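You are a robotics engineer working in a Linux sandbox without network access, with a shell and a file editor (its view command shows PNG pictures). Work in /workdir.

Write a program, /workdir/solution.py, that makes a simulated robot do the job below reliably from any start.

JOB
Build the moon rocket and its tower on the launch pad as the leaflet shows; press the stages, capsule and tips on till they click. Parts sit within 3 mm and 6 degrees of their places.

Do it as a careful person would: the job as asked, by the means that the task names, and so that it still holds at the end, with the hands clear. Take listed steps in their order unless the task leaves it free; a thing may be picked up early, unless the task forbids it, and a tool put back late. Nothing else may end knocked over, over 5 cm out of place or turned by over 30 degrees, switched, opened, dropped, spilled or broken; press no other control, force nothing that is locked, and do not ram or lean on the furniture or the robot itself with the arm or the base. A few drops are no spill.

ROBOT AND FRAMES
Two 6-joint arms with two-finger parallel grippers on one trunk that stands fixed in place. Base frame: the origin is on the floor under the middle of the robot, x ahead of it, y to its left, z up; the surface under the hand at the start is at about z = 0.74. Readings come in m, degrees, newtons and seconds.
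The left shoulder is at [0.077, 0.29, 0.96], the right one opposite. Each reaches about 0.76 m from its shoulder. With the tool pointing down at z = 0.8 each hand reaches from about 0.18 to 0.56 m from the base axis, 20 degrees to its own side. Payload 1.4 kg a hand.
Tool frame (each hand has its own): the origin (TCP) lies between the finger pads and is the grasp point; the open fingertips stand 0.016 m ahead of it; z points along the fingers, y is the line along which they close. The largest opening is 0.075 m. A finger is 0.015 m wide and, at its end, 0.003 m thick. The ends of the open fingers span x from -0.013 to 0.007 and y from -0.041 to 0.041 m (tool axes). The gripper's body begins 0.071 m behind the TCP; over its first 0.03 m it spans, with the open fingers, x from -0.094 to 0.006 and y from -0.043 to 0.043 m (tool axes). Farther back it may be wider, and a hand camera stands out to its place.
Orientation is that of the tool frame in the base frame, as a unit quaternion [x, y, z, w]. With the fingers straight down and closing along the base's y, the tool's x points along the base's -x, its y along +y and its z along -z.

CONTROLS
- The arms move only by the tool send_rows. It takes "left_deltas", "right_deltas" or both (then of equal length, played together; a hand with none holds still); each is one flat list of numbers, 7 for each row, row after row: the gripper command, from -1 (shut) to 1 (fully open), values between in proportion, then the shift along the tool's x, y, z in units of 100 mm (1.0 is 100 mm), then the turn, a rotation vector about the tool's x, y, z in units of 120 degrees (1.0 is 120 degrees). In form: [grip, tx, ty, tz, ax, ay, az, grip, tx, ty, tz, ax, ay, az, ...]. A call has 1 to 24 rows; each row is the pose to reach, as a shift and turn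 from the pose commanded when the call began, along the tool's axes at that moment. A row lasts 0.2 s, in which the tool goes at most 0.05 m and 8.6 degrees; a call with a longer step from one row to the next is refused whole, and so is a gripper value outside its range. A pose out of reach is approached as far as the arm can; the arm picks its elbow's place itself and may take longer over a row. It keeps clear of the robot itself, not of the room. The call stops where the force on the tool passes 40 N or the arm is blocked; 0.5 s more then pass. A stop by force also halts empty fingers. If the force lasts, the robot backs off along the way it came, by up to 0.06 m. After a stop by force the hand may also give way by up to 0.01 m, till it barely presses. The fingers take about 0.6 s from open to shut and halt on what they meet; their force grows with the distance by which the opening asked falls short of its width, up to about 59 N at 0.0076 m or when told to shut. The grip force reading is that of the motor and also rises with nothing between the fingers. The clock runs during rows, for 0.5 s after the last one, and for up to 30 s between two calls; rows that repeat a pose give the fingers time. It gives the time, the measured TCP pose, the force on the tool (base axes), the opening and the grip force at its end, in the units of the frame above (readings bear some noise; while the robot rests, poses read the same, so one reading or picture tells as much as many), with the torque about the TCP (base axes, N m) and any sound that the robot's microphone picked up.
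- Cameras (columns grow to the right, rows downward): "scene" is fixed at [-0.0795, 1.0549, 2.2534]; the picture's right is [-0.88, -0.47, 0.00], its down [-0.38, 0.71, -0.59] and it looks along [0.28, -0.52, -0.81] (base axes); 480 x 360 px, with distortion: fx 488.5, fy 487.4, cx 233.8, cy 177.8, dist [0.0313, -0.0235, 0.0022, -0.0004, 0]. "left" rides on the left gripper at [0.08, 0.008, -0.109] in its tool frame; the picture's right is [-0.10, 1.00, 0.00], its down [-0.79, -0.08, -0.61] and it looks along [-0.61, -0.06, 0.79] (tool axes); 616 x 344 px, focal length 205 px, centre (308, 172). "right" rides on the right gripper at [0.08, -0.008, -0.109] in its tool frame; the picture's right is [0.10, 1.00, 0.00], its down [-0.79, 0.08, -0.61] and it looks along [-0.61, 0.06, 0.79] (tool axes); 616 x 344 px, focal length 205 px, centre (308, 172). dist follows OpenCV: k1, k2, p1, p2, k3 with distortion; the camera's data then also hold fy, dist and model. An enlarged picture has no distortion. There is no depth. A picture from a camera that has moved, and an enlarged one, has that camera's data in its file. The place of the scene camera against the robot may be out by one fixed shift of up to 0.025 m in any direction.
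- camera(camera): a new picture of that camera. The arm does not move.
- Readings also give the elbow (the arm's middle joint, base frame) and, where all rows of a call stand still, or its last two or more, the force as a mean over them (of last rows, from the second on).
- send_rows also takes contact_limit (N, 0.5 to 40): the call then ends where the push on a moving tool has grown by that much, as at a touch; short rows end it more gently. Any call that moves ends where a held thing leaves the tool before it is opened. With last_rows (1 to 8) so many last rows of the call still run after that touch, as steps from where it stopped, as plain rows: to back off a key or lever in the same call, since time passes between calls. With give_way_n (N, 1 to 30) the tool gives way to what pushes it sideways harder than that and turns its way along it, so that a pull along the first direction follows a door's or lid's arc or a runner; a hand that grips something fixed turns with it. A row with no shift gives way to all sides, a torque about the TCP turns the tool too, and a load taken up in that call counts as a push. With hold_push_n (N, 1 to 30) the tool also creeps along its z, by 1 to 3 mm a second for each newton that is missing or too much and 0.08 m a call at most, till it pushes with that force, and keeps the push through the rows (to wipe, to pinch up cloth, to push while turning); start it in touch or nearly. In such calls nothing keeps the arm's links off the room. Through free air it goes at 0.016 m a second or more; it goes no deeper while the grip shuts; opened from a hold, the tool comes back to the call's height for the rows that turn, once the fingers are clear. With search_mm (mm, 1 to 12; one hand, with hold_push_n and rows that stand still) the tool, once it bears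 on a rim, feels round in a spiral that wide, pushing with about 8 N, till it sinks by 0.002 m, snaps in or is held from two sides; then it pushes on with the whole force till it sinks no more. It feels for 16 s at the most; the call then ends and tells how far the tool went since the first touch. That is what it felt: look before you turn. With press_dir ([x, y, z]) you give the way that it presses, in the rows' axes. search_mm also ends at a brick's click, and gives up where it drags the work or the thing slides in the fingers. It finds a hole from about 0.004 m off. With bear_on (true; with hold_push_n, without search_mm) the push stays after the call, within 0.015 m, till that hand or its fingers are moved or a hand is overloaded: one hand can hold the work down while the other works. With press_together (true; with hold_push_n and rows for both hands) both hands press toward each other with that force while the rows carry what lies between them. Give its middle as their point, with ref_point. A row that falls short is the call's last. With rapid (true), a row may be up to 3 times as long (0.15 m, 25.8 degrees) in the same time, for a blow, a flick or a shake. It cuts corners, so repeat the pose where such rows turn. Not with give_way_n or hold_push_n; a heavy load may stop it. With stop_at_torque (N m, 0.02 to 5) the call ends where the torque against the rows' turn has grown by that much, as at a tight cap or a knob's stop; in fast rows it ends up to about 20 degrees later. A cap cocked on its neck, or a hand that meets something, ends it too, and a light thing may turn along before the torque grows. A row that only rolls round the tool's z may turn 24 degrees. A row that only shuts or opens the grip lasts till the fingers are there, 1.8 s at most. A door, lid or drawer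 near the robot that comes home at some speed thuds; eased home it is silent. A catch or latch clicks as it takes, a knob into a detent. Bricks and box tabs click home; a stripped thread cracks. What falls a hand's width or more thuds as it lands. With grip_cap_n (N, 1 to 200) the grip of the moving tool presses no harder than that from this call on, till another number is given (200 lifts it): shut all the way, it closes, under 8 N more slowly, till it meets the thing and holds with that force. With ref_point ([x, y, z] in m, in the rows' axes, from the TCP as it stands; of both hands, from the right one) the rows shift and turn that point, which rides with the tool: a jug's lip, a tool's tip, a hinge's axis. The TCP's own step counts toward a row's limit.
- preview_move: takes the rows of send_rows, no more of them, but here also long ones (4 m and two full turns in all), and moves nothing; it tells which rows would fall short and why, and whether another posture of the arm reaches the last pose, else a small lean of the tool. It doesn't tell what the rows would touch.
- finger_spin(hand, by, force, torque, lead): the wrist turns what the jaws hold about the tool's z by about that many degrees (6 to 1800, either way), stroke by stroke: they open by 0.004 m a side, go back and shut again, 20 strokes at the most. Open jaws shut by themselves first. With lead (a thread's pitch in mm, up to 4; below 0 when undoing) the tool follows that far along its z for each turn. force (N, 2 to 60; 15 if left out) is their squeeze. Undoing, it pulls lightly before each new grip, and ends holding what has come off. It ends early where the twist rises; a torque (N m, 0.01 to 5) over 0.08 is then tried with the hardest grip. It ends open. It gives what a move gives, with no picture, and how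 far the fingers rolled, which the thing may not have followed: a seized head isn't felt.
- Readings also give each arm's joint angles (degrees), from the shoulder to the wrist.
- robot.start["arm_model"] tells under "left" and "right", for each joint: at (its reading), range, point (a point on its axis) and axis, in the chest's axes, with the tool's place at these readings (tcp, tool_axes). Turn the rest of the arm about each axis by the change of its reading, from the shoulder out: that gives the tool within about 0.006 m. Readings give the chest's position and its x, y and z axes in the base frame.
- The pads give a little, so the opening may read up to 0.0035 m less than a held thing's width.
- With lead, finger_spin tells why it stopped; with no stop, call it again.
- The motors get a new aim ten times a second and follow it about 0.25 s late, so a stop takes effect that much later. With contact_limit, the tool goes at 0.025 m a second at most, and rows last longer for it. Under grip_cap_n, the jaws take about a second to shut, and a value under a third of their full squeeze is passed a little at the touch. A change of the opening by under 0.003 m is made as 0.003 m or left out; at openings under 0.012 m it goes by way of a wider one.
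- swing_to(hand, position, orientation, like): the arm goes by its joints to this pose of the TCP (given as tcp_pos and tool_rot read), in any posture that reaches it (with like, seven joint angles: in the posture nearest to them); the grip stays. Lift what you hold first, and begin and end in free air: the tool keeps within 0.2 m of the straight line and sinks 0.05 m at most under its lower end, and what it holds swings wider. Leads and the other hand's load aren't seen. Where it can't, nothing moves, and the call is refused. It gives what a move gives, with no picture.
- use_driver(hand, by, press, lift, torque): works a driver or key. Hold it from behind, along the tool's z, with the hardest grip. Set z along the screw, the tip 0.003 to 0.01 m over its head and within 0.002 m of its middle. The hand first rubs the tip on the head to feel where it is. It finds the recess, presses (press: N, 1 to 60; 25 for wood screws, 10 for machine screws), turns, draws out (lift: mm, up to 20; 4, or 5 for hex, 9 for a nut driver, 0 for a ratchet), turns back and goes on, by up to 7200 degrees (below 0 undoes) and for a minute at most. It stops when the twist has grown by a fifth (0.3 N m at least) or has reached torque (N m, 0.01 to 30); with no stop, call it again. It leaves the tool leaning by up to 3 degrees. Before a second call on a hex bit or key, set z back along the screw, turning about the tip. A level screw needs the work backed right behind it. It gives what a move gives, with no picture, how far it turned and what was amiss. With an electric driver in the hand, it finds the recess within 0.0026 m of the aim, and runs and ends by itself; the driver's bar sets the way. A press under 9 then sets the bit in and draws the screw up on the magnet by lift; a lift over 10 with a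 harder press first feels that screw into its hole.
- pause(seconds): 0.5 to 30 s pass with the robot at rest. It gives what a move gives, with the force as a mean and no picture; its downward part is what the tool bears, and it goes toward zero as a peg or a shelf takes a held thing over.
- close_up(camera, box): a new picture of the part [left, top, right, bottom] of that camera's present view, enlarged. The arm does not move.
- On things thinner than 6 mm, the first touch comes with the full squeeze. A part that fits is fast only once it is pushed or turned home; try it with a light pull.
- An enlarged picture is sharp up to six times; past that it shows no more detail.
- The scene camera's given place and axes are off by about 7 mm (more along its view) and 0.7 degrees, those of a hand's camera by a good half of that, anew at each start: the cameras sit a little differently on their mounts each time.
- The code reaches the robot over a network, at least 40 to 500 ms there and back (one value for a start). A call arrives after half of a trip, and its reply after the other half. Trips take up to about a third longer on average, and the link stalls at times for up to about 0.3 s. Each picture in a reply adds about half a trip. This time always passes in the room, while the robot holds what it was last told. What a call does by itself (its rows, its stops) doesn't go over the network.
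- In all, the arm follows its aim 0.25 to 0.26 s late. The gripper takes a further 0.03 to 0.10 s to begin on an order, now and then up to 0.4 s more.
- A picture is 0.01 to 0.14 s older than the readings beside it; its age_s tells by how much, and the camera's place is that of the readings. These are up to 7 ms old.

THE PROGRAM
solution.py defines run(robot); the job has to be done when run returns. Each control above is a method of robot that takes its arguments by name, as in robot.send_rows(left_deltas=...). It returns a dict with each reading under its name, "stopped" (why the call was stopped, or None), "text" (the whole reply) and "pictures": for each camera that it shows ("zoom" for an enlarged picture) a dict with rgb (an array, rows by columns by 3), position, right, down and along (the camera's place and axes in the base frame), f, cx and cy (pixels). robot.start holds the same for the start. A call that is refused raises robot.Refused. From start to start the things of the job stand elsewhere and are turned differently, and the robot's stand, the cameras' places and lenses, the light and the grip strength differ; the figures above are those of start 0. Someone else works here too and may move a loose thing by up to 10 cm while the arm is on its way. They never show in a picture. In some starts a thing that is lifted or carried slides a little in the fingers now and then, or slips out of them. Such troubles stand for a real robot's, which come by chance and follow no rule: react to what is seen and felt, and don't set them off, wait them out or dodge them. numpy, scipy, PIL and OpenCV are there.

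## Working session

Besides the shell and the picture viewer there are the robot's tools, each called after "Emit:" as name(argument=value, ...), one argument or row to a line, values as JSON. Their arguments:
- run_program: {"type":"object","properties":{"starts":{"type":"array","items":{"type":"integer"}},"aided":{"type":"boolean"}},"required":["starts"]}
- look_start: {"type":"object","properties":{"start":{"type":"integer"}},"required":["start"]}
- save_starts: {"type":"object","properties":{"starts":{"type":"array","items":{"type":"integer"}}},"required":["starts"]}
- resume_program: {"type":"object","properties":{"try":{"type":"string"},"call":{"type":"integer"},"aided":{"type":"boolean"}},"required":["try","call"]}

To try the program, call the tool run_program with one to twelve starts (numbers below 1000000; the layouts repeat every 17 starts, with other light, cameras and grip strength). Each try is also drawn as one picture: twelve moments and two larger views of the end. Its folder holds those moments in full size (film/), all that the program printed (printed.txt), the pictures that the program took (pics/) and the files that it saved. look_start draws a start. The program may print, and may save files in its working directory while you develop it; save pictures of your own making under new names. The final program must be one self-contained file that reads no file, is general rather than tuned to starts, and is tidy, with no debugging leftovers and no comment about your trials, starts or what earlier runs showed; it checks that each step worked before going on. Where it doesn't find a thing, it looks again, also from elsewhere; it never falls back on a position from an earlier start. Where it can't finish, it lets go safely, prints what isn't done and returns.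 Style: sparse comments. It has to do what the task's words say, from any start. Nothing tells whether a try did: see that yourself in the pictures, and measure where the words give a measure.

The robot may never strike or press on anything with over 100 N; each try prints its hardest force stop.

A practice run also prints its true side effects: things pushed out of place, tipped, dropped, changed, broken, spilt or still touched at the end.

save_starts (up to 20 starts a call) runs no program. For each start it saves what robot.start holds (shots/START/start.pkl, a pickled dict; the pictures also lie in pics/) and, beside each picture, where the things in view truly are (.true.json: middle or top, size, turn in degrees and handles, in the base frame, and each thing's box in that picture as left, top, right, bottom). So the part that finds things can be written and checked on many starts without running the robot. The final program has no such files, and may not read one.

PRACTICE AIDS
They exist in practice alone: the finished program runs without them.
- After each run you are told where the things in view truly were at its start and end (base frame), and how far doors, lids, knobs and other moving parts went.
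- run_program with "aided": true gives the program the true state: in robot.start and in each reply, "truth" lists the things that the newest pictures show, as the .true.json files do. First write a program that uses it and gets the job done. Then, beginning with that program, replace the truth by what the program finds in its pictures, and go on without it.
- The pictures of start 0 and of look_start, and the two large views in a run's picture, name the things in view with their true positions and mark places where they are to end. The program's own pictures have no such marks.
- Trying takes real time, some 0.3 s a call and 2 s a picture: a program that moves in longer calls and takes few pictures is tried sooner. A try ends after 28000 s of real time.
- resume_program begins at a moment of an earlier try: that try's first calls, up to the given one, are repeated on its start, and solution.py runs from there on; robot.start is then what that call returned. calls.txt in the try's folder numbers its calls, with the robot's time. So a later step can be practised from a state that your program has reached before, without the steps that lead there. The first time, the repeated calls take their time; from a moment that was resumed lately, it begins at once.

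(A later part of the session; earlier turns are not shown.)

View /workdir/pics/a.png

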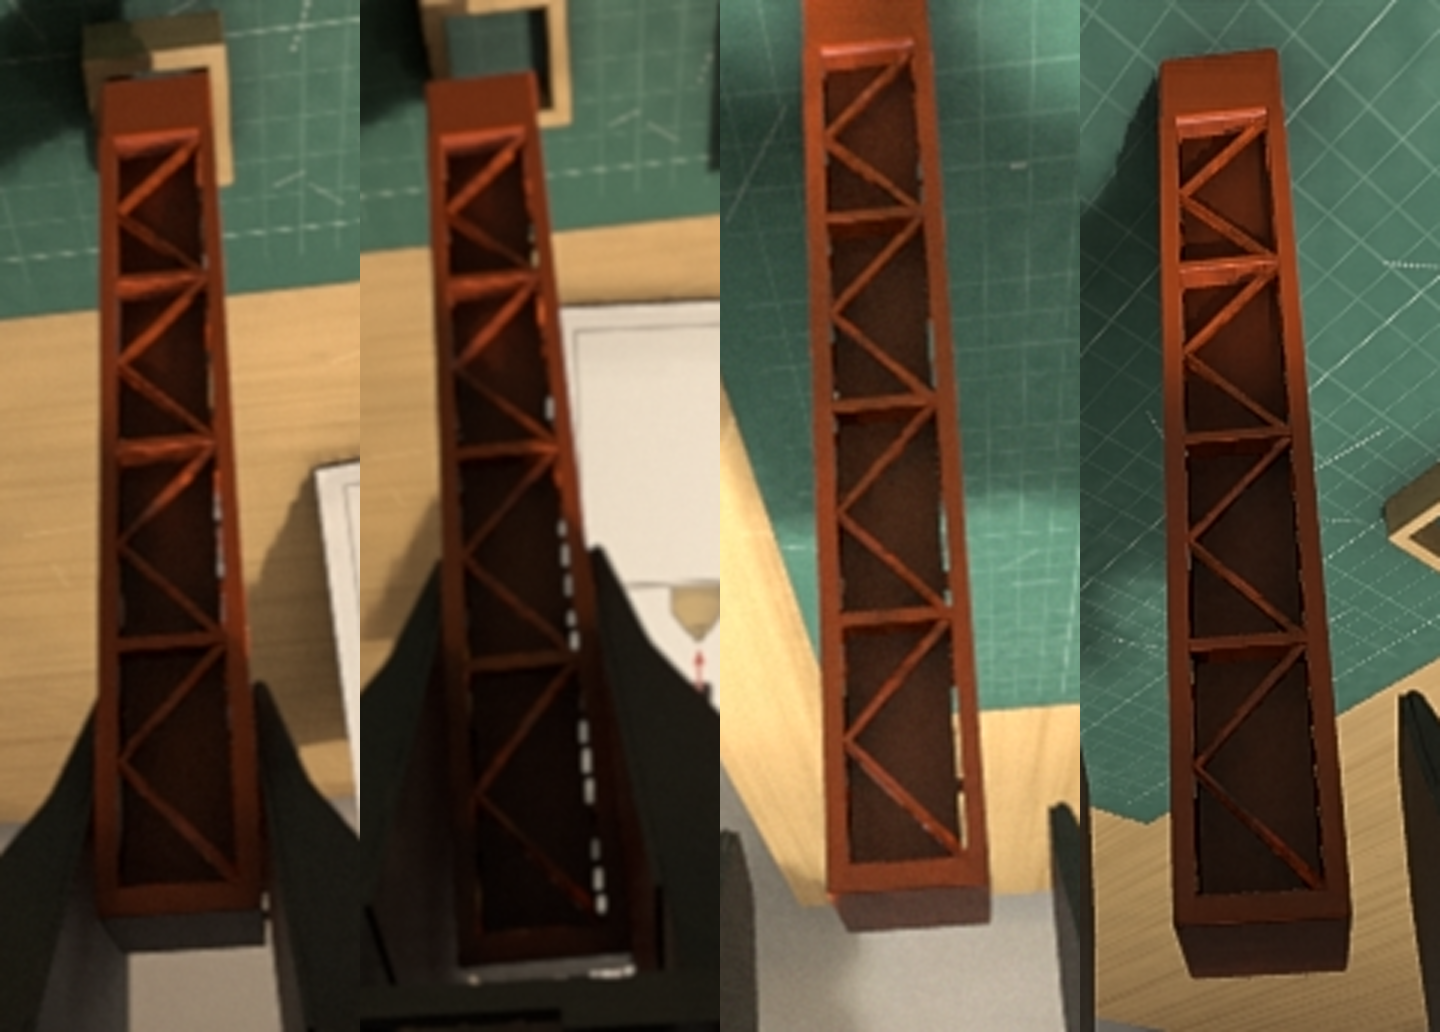

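```bash
cd /workdir/dev; wc -l kin.py vis.py shapes.py parts.py room.py find.py arm.py plan.py job.py devrun.py; cat job.py
```

```text
   214 kin.py
   155 vis.py
   239 shapes.py
   108 parts.py
   108 room.py
   251 find.py
   218 arm.py
   290 plan.py
   494 job.py
   101 devrun.py
  2178 total
from plan import *
from contextlib import contextmanager

SURVEY = {'left': [[15, 0, 100, 70, -10, 35], [-40, 20, 80, 80, -30, 105], [25, 30, 65, 80, -10, 100],
                   [20, 30, 60, 80, 0, -40], [30, 25, 80, 75, 35, -100], [-20, -15, 110, 55, 0, -80]],
          'right': [[10, 5, 95, 75, -15, 10], [5, -5, 115, 60, -35, 100], [45, -5, 115, 20, 10, 100],
                    [15, 20, 75, 80, 10, -30], [35, 30, 70, 80, 25, -95], [5, 25, 75, 70, 5, -80]]}
AROUND = np.array([EX, -EX, EY, -EY, EZ, -EZ])
ELBOW_ROOM = Shape().lathe([(100, 0), (100, 13)]).done()
PARK = {'left': rad([50, -20, 115, 50, 0, 0]), 'right': rad([-12, -25, 120, 55, 0, 0])}


class Step:
    """A step of the leaflet, in mm: the seat on the pad, how deep the part goes on and from how high it comes down."""

    def __init__(self, kind, seat, entry, rise, host):
        self.kind, self.host, self.clicks = kind, host, kind in LEDGES
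        self.seat, self.entry, self.rise = turn(2, rad(seat[3])) @ shift(*np.array(seat[:3]) * MM), entry * MM, rise * MM


STEPS = [Step(TAIL, (0, 0, 0, 0), 10.5, 40, PAD),
         *(Step(FIN, (0, 36, 0, yaw), 30, 55, TAIL) for yaw in (0, 180)),
         *(Step(BOOSTER, (36, 0, 0, yaw), 11.4, 65, PAD) for yaw in (0, 180)),
         Step(FIRST, (0, 0, 38, 0), 10, 115, TAIL),
         Step(YOKE, (0, 0, 122, 0), 26, 50, FIRST),
         *(Step(TIP, (x, y, 126, 0), 11, 50, BOOSTER) for x, y in PINS),
         Step(SECOND, (0, 0, 136, 0), 12, 45, FIRST),
         Step(CAPSULE, (0, 0, 182, 0), 9, 35, SECOND),
         Step(SPIKE, (0, 0, 209, 0), 7, 30, CAPSULE),
         Step(TOWER, (*SOCKET, 0, 0), 13.6, 40, PAD)]


class Thing:
    def __init__(self, kind, T):
        self.kind, self.T, self.step = kind, T, None
        self.lost, self.sought = True, False

    def points(self):
        return apply(self.T, self.kind.skin)


def alike(kind, T, like):
    """Of the poses in which the part looks as it does at T, the one nearest to the other pose."""
    D = inv(T) @ like
    angle = np.arctan2(D[1, 0] - D[0, 1], D[0, 0] + D[1, 1])
    return T @ turn(2, angle - wrap(angle, 2 * np.pi / kind.fold) if kind.fold else angle)


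def arm_body(arm, q):
    body, around = Shape(), unit([p for p in product((-1, 0, 1), repeat=3) if any(p)])
    for P, radii in ((hand_points(arm.tool(q), OPEN), HAND[:, 3]), (limb_points(arm, q), LIMB_RADII)):
        P = (P[:, None] + radii[:, None, None] * around).reshape(-1, 3)
        body.solid(P[np.argmax(P @ around.T, 0)] / MM)
    return body.done(), np.eye(4)


class Job:
    def __init__(self, robot):
        self.arms = [Arm(robot, hand) for hand in BASE]
        self.things = [Thing(kind, shift(0.45, 0.1, MAT_Z)) for kind in KIT]
        self.pad, self.room, self.step, self.last = self.things[0], None, None, None

    # Knowing where things are

    def survey(self):
        self.arms[1].follow([PARK['right']])
        views, corner = [], None
        for arm in self.arms:
            stops = []
            for q in SURVEY[arm.hand]:
                arm.follow([rad(q)])
                tiles = arm.tiles()
                stops.append((arm.q, arm.play, tiles))
            arm.follow([PARK[arm.hand]])
            seen = arm.calibrate(stops)
            own = mat_corner(seen)
            corner = own if corner is None else corner
            arm.shift_frame(corner - own)
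            views += [v.posed(shift(*(corner - own)) @ v.T) for v in seen]
        self.room = Room(corner)
        self.room.find_leaflet(views)
        self.room.find_cloth(views)
        for thing in self.search(views, np.zeros(2), 1):
            if thing.kind in STANDS:
                self.room.fixtures.append((STANDS[thing.kind], thing.T))

    def search(self, views, centre, radius, level=None):
        known = self.bodies(*self.assembly()) if self.pad.lost else self.bodies()
        found, search = [], Search(self.room, views, centre - radius, centre + radius, known, level)
        for kind, fit in search.find([t.kind for t in self.things if t.lost]):
            thing = min((t for t in self.things if t.lost and t.kind is kind), key=lambda t: norm((t.T - fit.T)[:2, 3]))
            if thing is self.pad:
                self.move_pad(kind.resting(fit.T, self.room))
            thing.T, thing.lost, thing.sought = kind.resting(fit.T, self.room), False, False
            found.append(thing)
        return found

    def look_round(self, point, count=3):
        """Pictures of a place from several sides."""
        rng, choices, views, sides = np.random.default_rng(len(self.arms[0].cal.seen)), [], [], [EZ * -1]
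        for arm in self.arms:
            qs = rng.uniform(rad([-80, -25, 50, -20, -50, -110]), rad([80, 50, 130, 80, 50, 110]), (20000, 6))
            C = arm.cal.camera(qs)
            away, local = C[:, :3, 3] - point, apply(inv(C), point[None])[:, 0]
            good = norm(unit(local) - (0, -0.35, 0.94), axis=1) < 0.3
            good &= (np.abs(norm(away, axis=1) - 0.27) < 0.06) & (unit(away)[:, 2] > 0.6) & (leeway(arm.hand, qs) > rad(5))
            qs, away = qs[good][:150], away[good][:150]
            free = self.space(arm).along(arm, qs) > 0.025 if len(qs) else []
            choices += [(arm, q, side) for q, side in zip(qs[free], unit(away[free]))]
        while choices and len(sides) <= count:
            arm, q, side = choices.pop(int(np.argmax([norm(c[2] - sides, axis=1).min() + c[2][2] for c in choices])))
            self.clear_way(arm)
            if self.space(arm).route(arm, q) is not None:
                self.go(arm, q, OPEN)
                views += arm.recalibrate(arm.tiles())
                sides.append(side)
        return views

    def seek(self, thing):
        """Looks for a lost thing: round its last place, then all over the table."""
        patches = [(*(self.room.low + (0.16, y)), MAT_Z) for y in (0.05, 0.28, 0.52, 0.75)]
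        last, views = np.r_[thing.T[:2, 3], np.clip(thing.T[2, 3] - 0.08, MAT_Z, 0.86)], []
        for point in [last] + sorted(np.array(patches), key=lambda p: norm(p - last)):
            fresh = self.look_round(point)
            fit = self.measure(thing, views_of(thing.points(), fresh), 0.004, 0.002)
            if self.perched(thing, self.step) and fit.score > thing.kind.need + 0.1 and fit.count > 40:
                thing.T, thing.lost = fit.T, False
                return
            for other in self.things:
                if not other.lost and not other.step and norm((other.T[:3, 3] - point)[:2]) < 0.16:
                    fit = self.measure(other, views_of(other.points(), fresh), 0.004, 0.002)
                    other.lost = fit.count > 80 and fit.score < 0.7 * other.kind.need
            views += fresh
            self.search(views, point[:2], 0.2 if point is last else 0.3)
            for support in self.assembly():
                if thing.lost and not self.pad.lost and support.kind in (PAD, YOKE) and norm((support.T[:3, 3] - point)[:2]) < 0.3:
                    self.search(views, support.T[:2, 3], support.kind.shape.radius, support.T[2, 3] + 0.004 * (support.kind is YOKE))
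            if not thing.lost:
                return
        thing.sought = True

    def bodies(self, *skip):
        return [(t.kind.shape, t.T) for t in self.things if t not in skip and not t.lost]

    def screens(self, *skip):
        return [(shape, T, -0.001) for shape, T in self.bodies(*skip)]

    def assembly(self):
        return [t for t in self.things if t.step or t is self.pad]

    def move_pad(self, T):
        change = T @ inv(self.pad.T)
        for thing in self.assembly():
            thing.T = change @ thing.T

    def measure(self, thing, views, reach, loose, steps=()):
        if not views:
            return Fit(thing.T, 0.0, 0, None)
        spread = (loose, loose, 0.0008, 0.03, 0.03, 30 * loose)
        return fit_round(thing.kind.shape, thing.T, thing.kind.need + 0.1, steps, views, spread, reach, self.screens(thing))

    def sight(self, arm, thing, reach, loose):
        """Takes a close look at a part that is to be picked up."""
        fit = self.measure(thing, [arm.look(thing.points(), 2000 * reach + 4)], reach, loose, reach * AROUND[:4])
        if fit.score < thing.kind.need or fit.count < 15:
            thing.lost = True
            raise Setback('the %s is not where it was' % thing.kind.name)
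        thing.T = alike(thing.kind, fit.T, thing.T)

    def sight_pad(self, arm):
        """The pad's pose as the arm sees it from where it is."""
        built = self.assembly()
        group = Group([(t.kind.shape, inv(self.pad.T) @ t.T) for t in built], np.zeros(3))
        views = arm.recalibrate([arm.look(np.vstack([t.points() for t in built]), 12)])
        screens = self.screens(arm.held, *built) + [(arm.held.kind.shape, arm.tool() @ arm.hold, -0.002)]
        fit = fit_round(group, self.pad.T, 0.42, 0.008 * AROUND, views, (0.004, 0.004, 0.002, 0.008, 0.008, 0.03), 0.008, screens, 500)
        if fit.score < 0.3:
            self.pad.lost = fit.count > 100
            raise Setback('the pad is not where it was')
        self.move_pad(fit.T)
        return fit.T

    def sight_host(self, arm, step, goal):
        """The part's seat, from a close look at what it goes on."""
        thing, kind = arm.held, step.kind
        host = min((t for t in self.assembly() if t.kind is step.host), key=lambda t: norm((t.T - goal)[:2, 3]))
        nominal = self.pad.T @ (host.step.seat if host.step else np.eye(4))
        around = apply(shift(z=step.entry) @ goal, kind.skin[kind.skin[:, 2] < 0.02] * (1.6, 1.6, 0))
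        views = [arm.look(np.vstack([apply(arm.tool() @ arm.hold, kind.skin), around, around - 0.02 * EZ]), 14)]
        self.check_hold(arm, views)
        held = [(kind.shape, arm.tool() @ arm.hold, -0.001)]
        spread = (0.0012, 0.0012, 0.0004, 0.005, 0.005, 0.03 if host.step else 0.005)
        fit = fit_pose(host.kind.shape, host.T, views, spread, 0.003, self.screens(thing, host) + held)
        return alike(host.kind, fit.T, nominal) @ inv(nominal) @ goal

    def check_hold(self, arm, views=None, fresh=False):
        """Measures how the part sits in the fingers; a change within the picture's doubt is left out."""
        views = views or [arm.look(apply(arm.tool() @ arm.hold, arm.held.kind.skin), 18)]
        kind, T, screens = arm.held.kind, arm.tool(), self.screens(arm.held)
        spread = np.array([0.0015, 0.0005, 0.0015, 0.03, 0.06, 0.03])
        fit = fit_pose(kind.shape, T @ arm.hold, views, spread, 0.004, screens, axes=T[:3, :3])
        first = fit.score
        if first < kind.need + 0.12:
            for angle, (x, z) in product(rad([0, 12, -12, 28, -28]), ((0, 0), (0, 0.006), (0.006, 0.002), (-0.006, 0.002))):
                other = fit_pose(kind.shape, T @ shift(x, 0, z) @ turn(1, angle) @ arm.hold, views, 2.5 * spread, 0.005, screens, 200, T[:3, :3])
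                fit = other if other.score > max(fit.score, first + 0.15) and other.count > 0.5 * fit.count else fit
        if fit.score < 0.8 * kind.need:
            raise Setback('the %s has shifted in the fingers' % kind.name)
        found, middle = alike(kind, fit.T, T @ arm.hold), shift(*kind.shape.middle)
        change = gap(T @ arm.hold @ middle, found @ middle)
        if fresh or change @ np.linalg.solve(fit.cov, change) > 9:
            arm.hold = inv(T) @ found

    # Moving through the room

    def robot_bodies(self, arm, parked=False):
        return [(TRUNK, arm.cal.base())] + [arm_body(a, PARK[a.hand] if parked else a.q) for a in self.arms if a is not arm]

    def space(self, arm, *skip, parked=False, ghosts=()):
        robot = self.robot_bodies(arm, parked) if arm else []
        return Space(self.room, [*self.bodies(*skip), *self.room.fixtures, *self.room.leaflet, *robot, *ghosts])

    def go(self, arm, goal, opening=None):
        """Through free air to the joint angles or the pose."""
        goal = arm.joints(goal) if goal.ndim > 1 else goal
        arm.opening = opening or arm.opening
        way = None if np.isnan(goal).any() else self.space(arm, arm.held).route(arm, goal)
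        if way is None:
            raise Setback('there is no free way for the %s hand' % arm.hand)
        if not arm.follow(way, 0.03 if arm.held else 0.04):
            raise Setback('the %s hand was stopped: %s' % (arm.hand, arm.stopped))

    def clear_way(self, arm=None):
        for other in self.arms:
            if other is not arm and np.abs(other.q - PARK[other.hand]).max() > rad(5):
                self.go(other, PARK[other.hand])

    def planner(self, thing, holds=HOLDS, skip=(), ghosts=()):
        spaces = {None: self.space(None, thing, *skip, ghosts=ghosts)}
        for arm in self.arms:
            spaces[arm] = self.space(arm, thing, *skip, parked=True, ghosts=ghosts)
            spaces[arm, 'robot'] = Space(self.room, self.robot_bodies(arm, True))
        return Planner(self.arms, holds[thing.kind], spaces)

    # Handling parts

    def widest(self, thing, T, width, gaps):
        """The opening that leaves the fingers most room on both their sides."""
        openings = np.minimum(width + 2 * np.array(gaps), OPEN)
        space = self.space(None, thing)
        free = np.min([space.hand(np.tile(T @ shift(z=-back), (len(gaps), 1, 1)), openings, floor=4) for back in (0, 0.01, 0.025)], 0)
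        return openings[np.argmax(np.minimum(free, (openings - width) / 2))]

    @contextmanager
    def approach(self, thing, move, opening):
        """Brings the hand up to the part by sight and gives the pose to take; backs off after a setback."""
        arm, thing.T = move.arm, move.start
        self.go(arm, thing.T @ move.H @ shift(z=-BACK), opening)
        arm.recalibrate([arm.picture(arm.pixels(apply(thing.T, thing.kind.shape.middle)), 2.0)])
        self.sight(arm, thing, 0.006, 0.004)
        try:
            arm.reach(thing.T @ move.H @ shift(z=-0.02), 0.012)
            self.sight(arm, thing, 0.003, 0.002)
            yield thing.T @ move.H
        except Setback:
            arm.line(thing.T @ move.H @ shift(z=-BACK), 0.012)
            raise

    def pick(self, thing, move):
        arm, kind = move.arm, thing.kind
        opening = self.widest(thing, move.start @ move.H, move.width, (0.002, 0.003, 0.004, 0.006, 0.008, 0.01))
        with self.approach(thing, move, opening) as grasp:
            arm.reach(grasp @ shift(z=-0.008), 0.006)
            arm.reach(grasp, 0.004)
            arm.settle(grasp, 0.0018)
            # A thin peg would meet the full squeeze before the cap takes hold.
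            arm.grip(move.width - 0.0015 if 0.005 < move.width < 0.01 else 0)
            if not max(0.002, move.width - 0.005) < arm.width < move.width + 0.003:
                arm.grip(opening)
                raise Setback('the fingers closed beside the ' + kind.name)
        arm.held, arm.hold = thing, inv(arm.tool()) @ thing.T
        arm.hold = shift(y=(inv(move.H) - arm.hold)[1, 3]) @ arm.hold
        arm.line(shift(z=LIFT) @ grasp, 0.008)
        arm.line(shift(z=LIFT + 0.01) @ grasp @ shift(z=-0.025))
        self.check_hold(arm, fresh=True)

    def let_go(self, arm):
        thing, T = arm.held, arm.tool()
        thing.T, arm.held = T @ arm.hold, None
        arm.grip(self.widest(thing, T, arm.width + 0.002, (0.002, 0.003, 0.004, 0.006)), 3)

    def back_off(self, arm):
        arm.line(arm.tool() @ shift(z=-BACK), 0.012)

    def set_down(self, move, careful=True):
        arm, thing = move.arm, move.arm.held
        end = alike(thing.kind, move.end, move.end @ move.H @ arm.hold) @ inv(arm.hold)
        self.go(arm, shift(z=LIFT + 0.01) @ end @ shift(z=-0.025))
        arm.recalibrate([arm.picture(arm.pixels(apply(move.end, thing.kind.shape.middle)), 2.0)])
        if careful:
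            self.check_hold(arm)
        end = alike(thing.kind, move.end, end @ arm.hold) @ inv(arm.hold)
        arm.line(shift(z=0.007) @ end, 0.008)
        arm.line(shift(z=-0.002) @ end, 0.003, free=False)
        self.let_go(arm)
        thing.T = shift(*(thing.T[:3, 3] - move.end[:3, 3]) * (1, 1, 0)) @ move.rest
        self.back_off(arm)

    def free_hands(self):
        for arm in self.arms:
            if arm.held:
                move = self.planner(arm.held).way_out(arm)
                if move is None:
                    spot = shift(*self.planner(arm.held).spots(1)[0] - (arm.tool() @ arm.hold)[:3, 3]) @ arm.tool()
                    lowest = min(apply(spot @ arm.hold, arm.held.kind.skin)[:, 2].min(), (hand_points(spot, arm.width)[:, 2] - HAND[:, 3]).min())
                    end = shift(z=MAT_Z + 0.002 - lowest) @ spot @ arm.hold
                    move = Move(arm, inv(arm.hold), arm.width, None, end, end, 0)
                self.set_down(move, False)

    def lower(self, arm, aim, step):
        """Feeds the part down, wiggling it where it sticks. True once it is in."""
        def height():
            return (arm.tool() @ arm.hold - aim)[2, 3]
        end = aim @ inv(arm.hold)
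        while height() > (0.5 * step.entry if step.clicks else 0.0015):
            before = height()
            enough = max(before - 0.003, 0.0015)
            arm.line(shift(z=max(before - 0.008, -0.003)) @ end, 0.003, free=False)
            if height() > enough:
                ahead = unit(np.r_[(aim - arm.tool() @ arm.hold)[:2, 3], 0])
                sways = [ahead, ahead, np.cross(EZ, ahead), -ahead, -ahead, np.cross(ahead, EZ), ahead, 0, 0]
                arm.push(shift(z=height() - 0.003) @ end, [2.2 * sway - 2.5 * EZ for sway in sways])
                if height() > enough:
                    return height() < min(0.003, 0.35 * step.entry)
        return True

    def press(self, arm, T, point, forces, opening=None):
        """Presses harder and harder till the part clicks or the hand gives way, then eases off."""
        for force in forces:
            firm = arm.push(T, [-EZ * f for f in (force - 2.5, force - 1, force, force)], point)
            if not firm or self.clicked() or norm(gap(T, arm.tool())[:3]) > 0.004 + 0.00045 * force:
                break
        if firm and force > 5:
            firm = arm.push(T, [-EZ * f for f in np.linspace(force, 3, int(force / 4) + 2)[1:]], point)
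        arm.push(T if firm else arm.tool(), [0 * EZ, 2 * EZ], point, opening)

    def press_home(self, thing, move):
        """Presses a part that sits on its seat with the fingertips on its ledge, where they cannot slide."""
        arm = move.arm
        with self.approach(thing, move, move.width + 0.008) as T:
            arm.reach(shift(z=0.004) @ T, 0.005)
            arm.settle(shift(z=0.004) @ T, 0.0015)
            arm.grip(move.width, 3)
            arm.line(T, 0.002, free=False)
            self.press(arm, T, apply(T, 0.016 * EZ), (4, 10, 16, 20, 24, 27, 30, 33, 36), move.width + 0.006)
        self.back_off(arm)
        if not self.clicked():
            raise Setback('the %s has not clicked' % thing.kind.name)

    def seat(self, step, move):
        arm, thing, kind = move.arm, move.arm.held, step.kind
        spin = inv(self.pad.T @ step.seat) @ alike(kind, move.end, move.end @ move.H @ arm.hold)
        berth = shift(y=0.003 * (kind is FIN))
        self.go(arm, shift(z=step.rise) @ self.pad.T @ step.seat @ spin @ berth @ inv(arm.hold))
        self.check_hold(arm)
        goal, allowance = self.sight_pad(arm) @ step.seat @ spin, np.zeros(3)
        end = goal @ inv(arm.hold)
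        if not joint_room(arm.joints(end)) > 0 or self.space(None, thing).hand(end[None], arm.width + 0.001)[0] < -0.0025:
            raise Setback('the %s cannot be put on as it sits in the fingers' % kind.name)
        arm.settle(shift(z=step.rise) @ goal @ berth @ inv(arm.hold), 0.002)
        try:
            arm.reach(shift(z=step.entry + 0.009) @ goal @ berth @ inv(arm.hold), 0.008)
            for attempt in range(10):
                aim = self.sight_host(arm, step, goal)
                scatter = 0.0007 * np.sqrt(max(0, attempt - 1)) * np.array([np.cos(2.4 * attempt), np.sin(2.4 * attempt), 0])
                arm.line(shift(*allowance + scatter + (step.entry + 0.003) * EZ) @ aim @ inv(arm.hold), 0.004)
                if self.lower(arm, shift(*allowance + scatter) @ aim, step):
                    break
                allowance = (allowance + 0.6 * (aim[:3, 3] + scatter - (arm.tool() @ arm.hold)[:3, 3]) * (1, 1, 0)).clip(-0.004, 0.004)
                arm.line(shift(z=step.entry + 0.009 - (arm.tool() @ arm.hold - aim)[2, 3]) @ arm.tool(), 0.005, free=False)
            else:
                raise Setback('the %s does not go on' % kind.name)
            end = shift(*(arm.tool() @ arm.hold - aim)[:2, 3] / 2) @ aim @ inv(arm.hold)
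            self.press(arm, end, aim[:3, 3], (5, 10, 14) if step.clicks else (4,))
        except Setback:
            arm.line(shift(z=step.rise - (arm.tool() @ arm.hold - goal)[2, 3]) @ arm.tool(), 0.008)
            raise
        self.let_go(arm)
        thing.T = aim
        self.back_off(arm)
        self.confirm(arm, thing, step)

    def confirm(self, arm, thing, step):
        """Checks that the part has stayed on its seat and is home."""
        aim = thing.T
        fit = fit_pose(thing.kind.shape, aim, [arm.look(thing.points(), 14)], (0.002,) * 3 + (0.04,) * 3, 0.004, self.screens(thing))
        off = gap(aim, fit.T)
        if not self.clicked():
            if fit.score < 0.7 * thing.kind.need and fit.count > 15:
                thing.lost = True
                raise Setback('the %s has not stayed on' % thing.kind.name)
            if step.clicks or off[2] > 0.003 or norm(off[:2]) > 0.004 or norm(off[3:5]) > rad(6):
                thing.T = fit.T
                raise Setback('the %s is not home yet' % thing.kind.name)
        thing.T, thing.step = moved(aim, off * (1, 1, 0, 0, 0, 1)), step

    # The job

    def clicked(self):
        return any(arm.clicked for arm in self.arms)

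    def perched(self, thing, step):
        """Whether a part that has to click sits on its seat."""
        D = inv(self.pad.T @ step.seat) @ thing.T
        return step.clicks and norm(D[:2, 3]) < 0.007 and -0.005 < D[2, 3] < 0.6 * step.entry and D[2, 2] > 0.98

    def loose(self, kinds=KIT[1:]):
        return [t for t in self.things if t.kind in kinds and not t.step and not t.lost]

    def put_by(self, thing, shunned, *ghosts):
        """A move to a spot from where the part gets to its seat when its turn comes."""
        step = [s for s in STEPS if s.kind is thing.kind][-1]
        planner = self.planner(thing, ghosts=[*self.built_by(step), *ghosts])
        return planner.plan(thing.T, self.pad.T @ step.seat, step, shunned, self.planner(thing))

    def built_by(self, step):
        return [(s.kind.shape, self.pad.T @ s.seat) for s in STEPS[:STEPS.index(step)] if not any(t.step is s for t in self.things)]

    def fetch_early(self, shunned):
        """Moves for parts that the rocket would come to stand in the way of."""
        for thing in self.loose():
            step = [s for s in STEPS if s.kind is thing.kind][-1]
            gone = self.loose([s.kind for s in STEPS[:STEPS.index(step)]])
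            later = self.planner(thing, skip=gone, ghosts=self.built_by(step)).access(thing.T)
            if later > 3.5 and later > self.planner(thing).access(thing.T) + 1.5:
                yield thing, self.put_by(thing, shunned)

    def make_room(self, thing, step, shunned):
        """Moves for neighbours that stand in the way of the part or of its seat."""
        for T, seated in ((thing.T, None), (self.pad.T @ step.seat, step)):
            cost = self.planner(thing).access(T, seated)
            near = sorted((t for t in self.loose() if t is not thing), key=lambda t: norm((t.T - T)[:2, 3]))
            for k, other in enumerate(near[:4] if cost > 4.5 else ()):
                if max(self.planner(thing, skip=near[:k + 1]).access(T, seated), self.planner(other).access(other.T)) < cost - 2:
                    yield other, self.put_by(other, shunned, (ELBOW_ROOM, shift(*T[:2, 3], MAT_Z)))

    def options(self, step, shunned):
        """Parts and moves that bring the step on, the most fitting first; a move is None where there is no way."""
        parts = self.loose([step.kind])
        for thing in parts:
            if self.perched(thing, step) and sum(m.end is None for m in shunned[-4:]) < 4:
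                yield thing, self.planner(thing, LEDGES).visit(thing.T, step, shunned)
        if step is STEPS[0] and len(shunned) < 3:
            yield from self.fetch_early(shunned)
        for thing in sorted(parts, key=lambda t: (t is not self.last, self.planner(t).access(t.T) > 4.5, norm((t.T - self.pad.T)[:2, 3]))):
            yield from self.make_room(thing, step, shunned)
            yield thing, self.planner(thing).plan(thing.T, self.pad.T @ step.seat, step, shunned)

    def advance(self, step, shunned):
        """One move of a part: to its seat, to a spot on the way or aside, or down on its seat."""
        self.free_hands()
        for thing in self.things:
            if thing.lost and (not thing.sought or thing is self.pad or thing.kind is step.kind and not self.loose([step.kind])):
                self.seek(thing)
        if self.pad.lost or not self.loose([step.kind]):
            raise Impasse('the %s is nowhere to be seen' % (PAD if self.pad.lost else step.kind).name)
        for thing in self.loose([step.kind]):
            if self.perched(thing, step) and self.clicked():
                thing.T, thing.step = self.pad.T @ step.seat, step
                return
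        thing, move = next((option for option in self.options(step, shunned) if option[1]), (None, None))
        if move is None:
            raise Impasse('the %s cannot be brought to its seat' % step.kind.name)
        self.last = thing
        shunned.append(move)
        self.clear_way(move.arm)
        if move.end is None:
            return self.press_home(thing, move)
        self.pick(thing, move)
        self.seat(step, move) if move.rest is None else self.set_down(move)
        shunned.pop()

    def do(self, step):
        self.step, shunned, tries = step, [], 0
        for arm in self.arms:
            arm.clicked = False
        while not any(t.step is step for t in self.things):
            tries += 1
            if tries > 16:
                raise Impasse('the %s would not go on' % step.kind.name)
            try:
                self.advance(step, shunned)
            except Setback as why:
                print('%s; trying again' % why)
```

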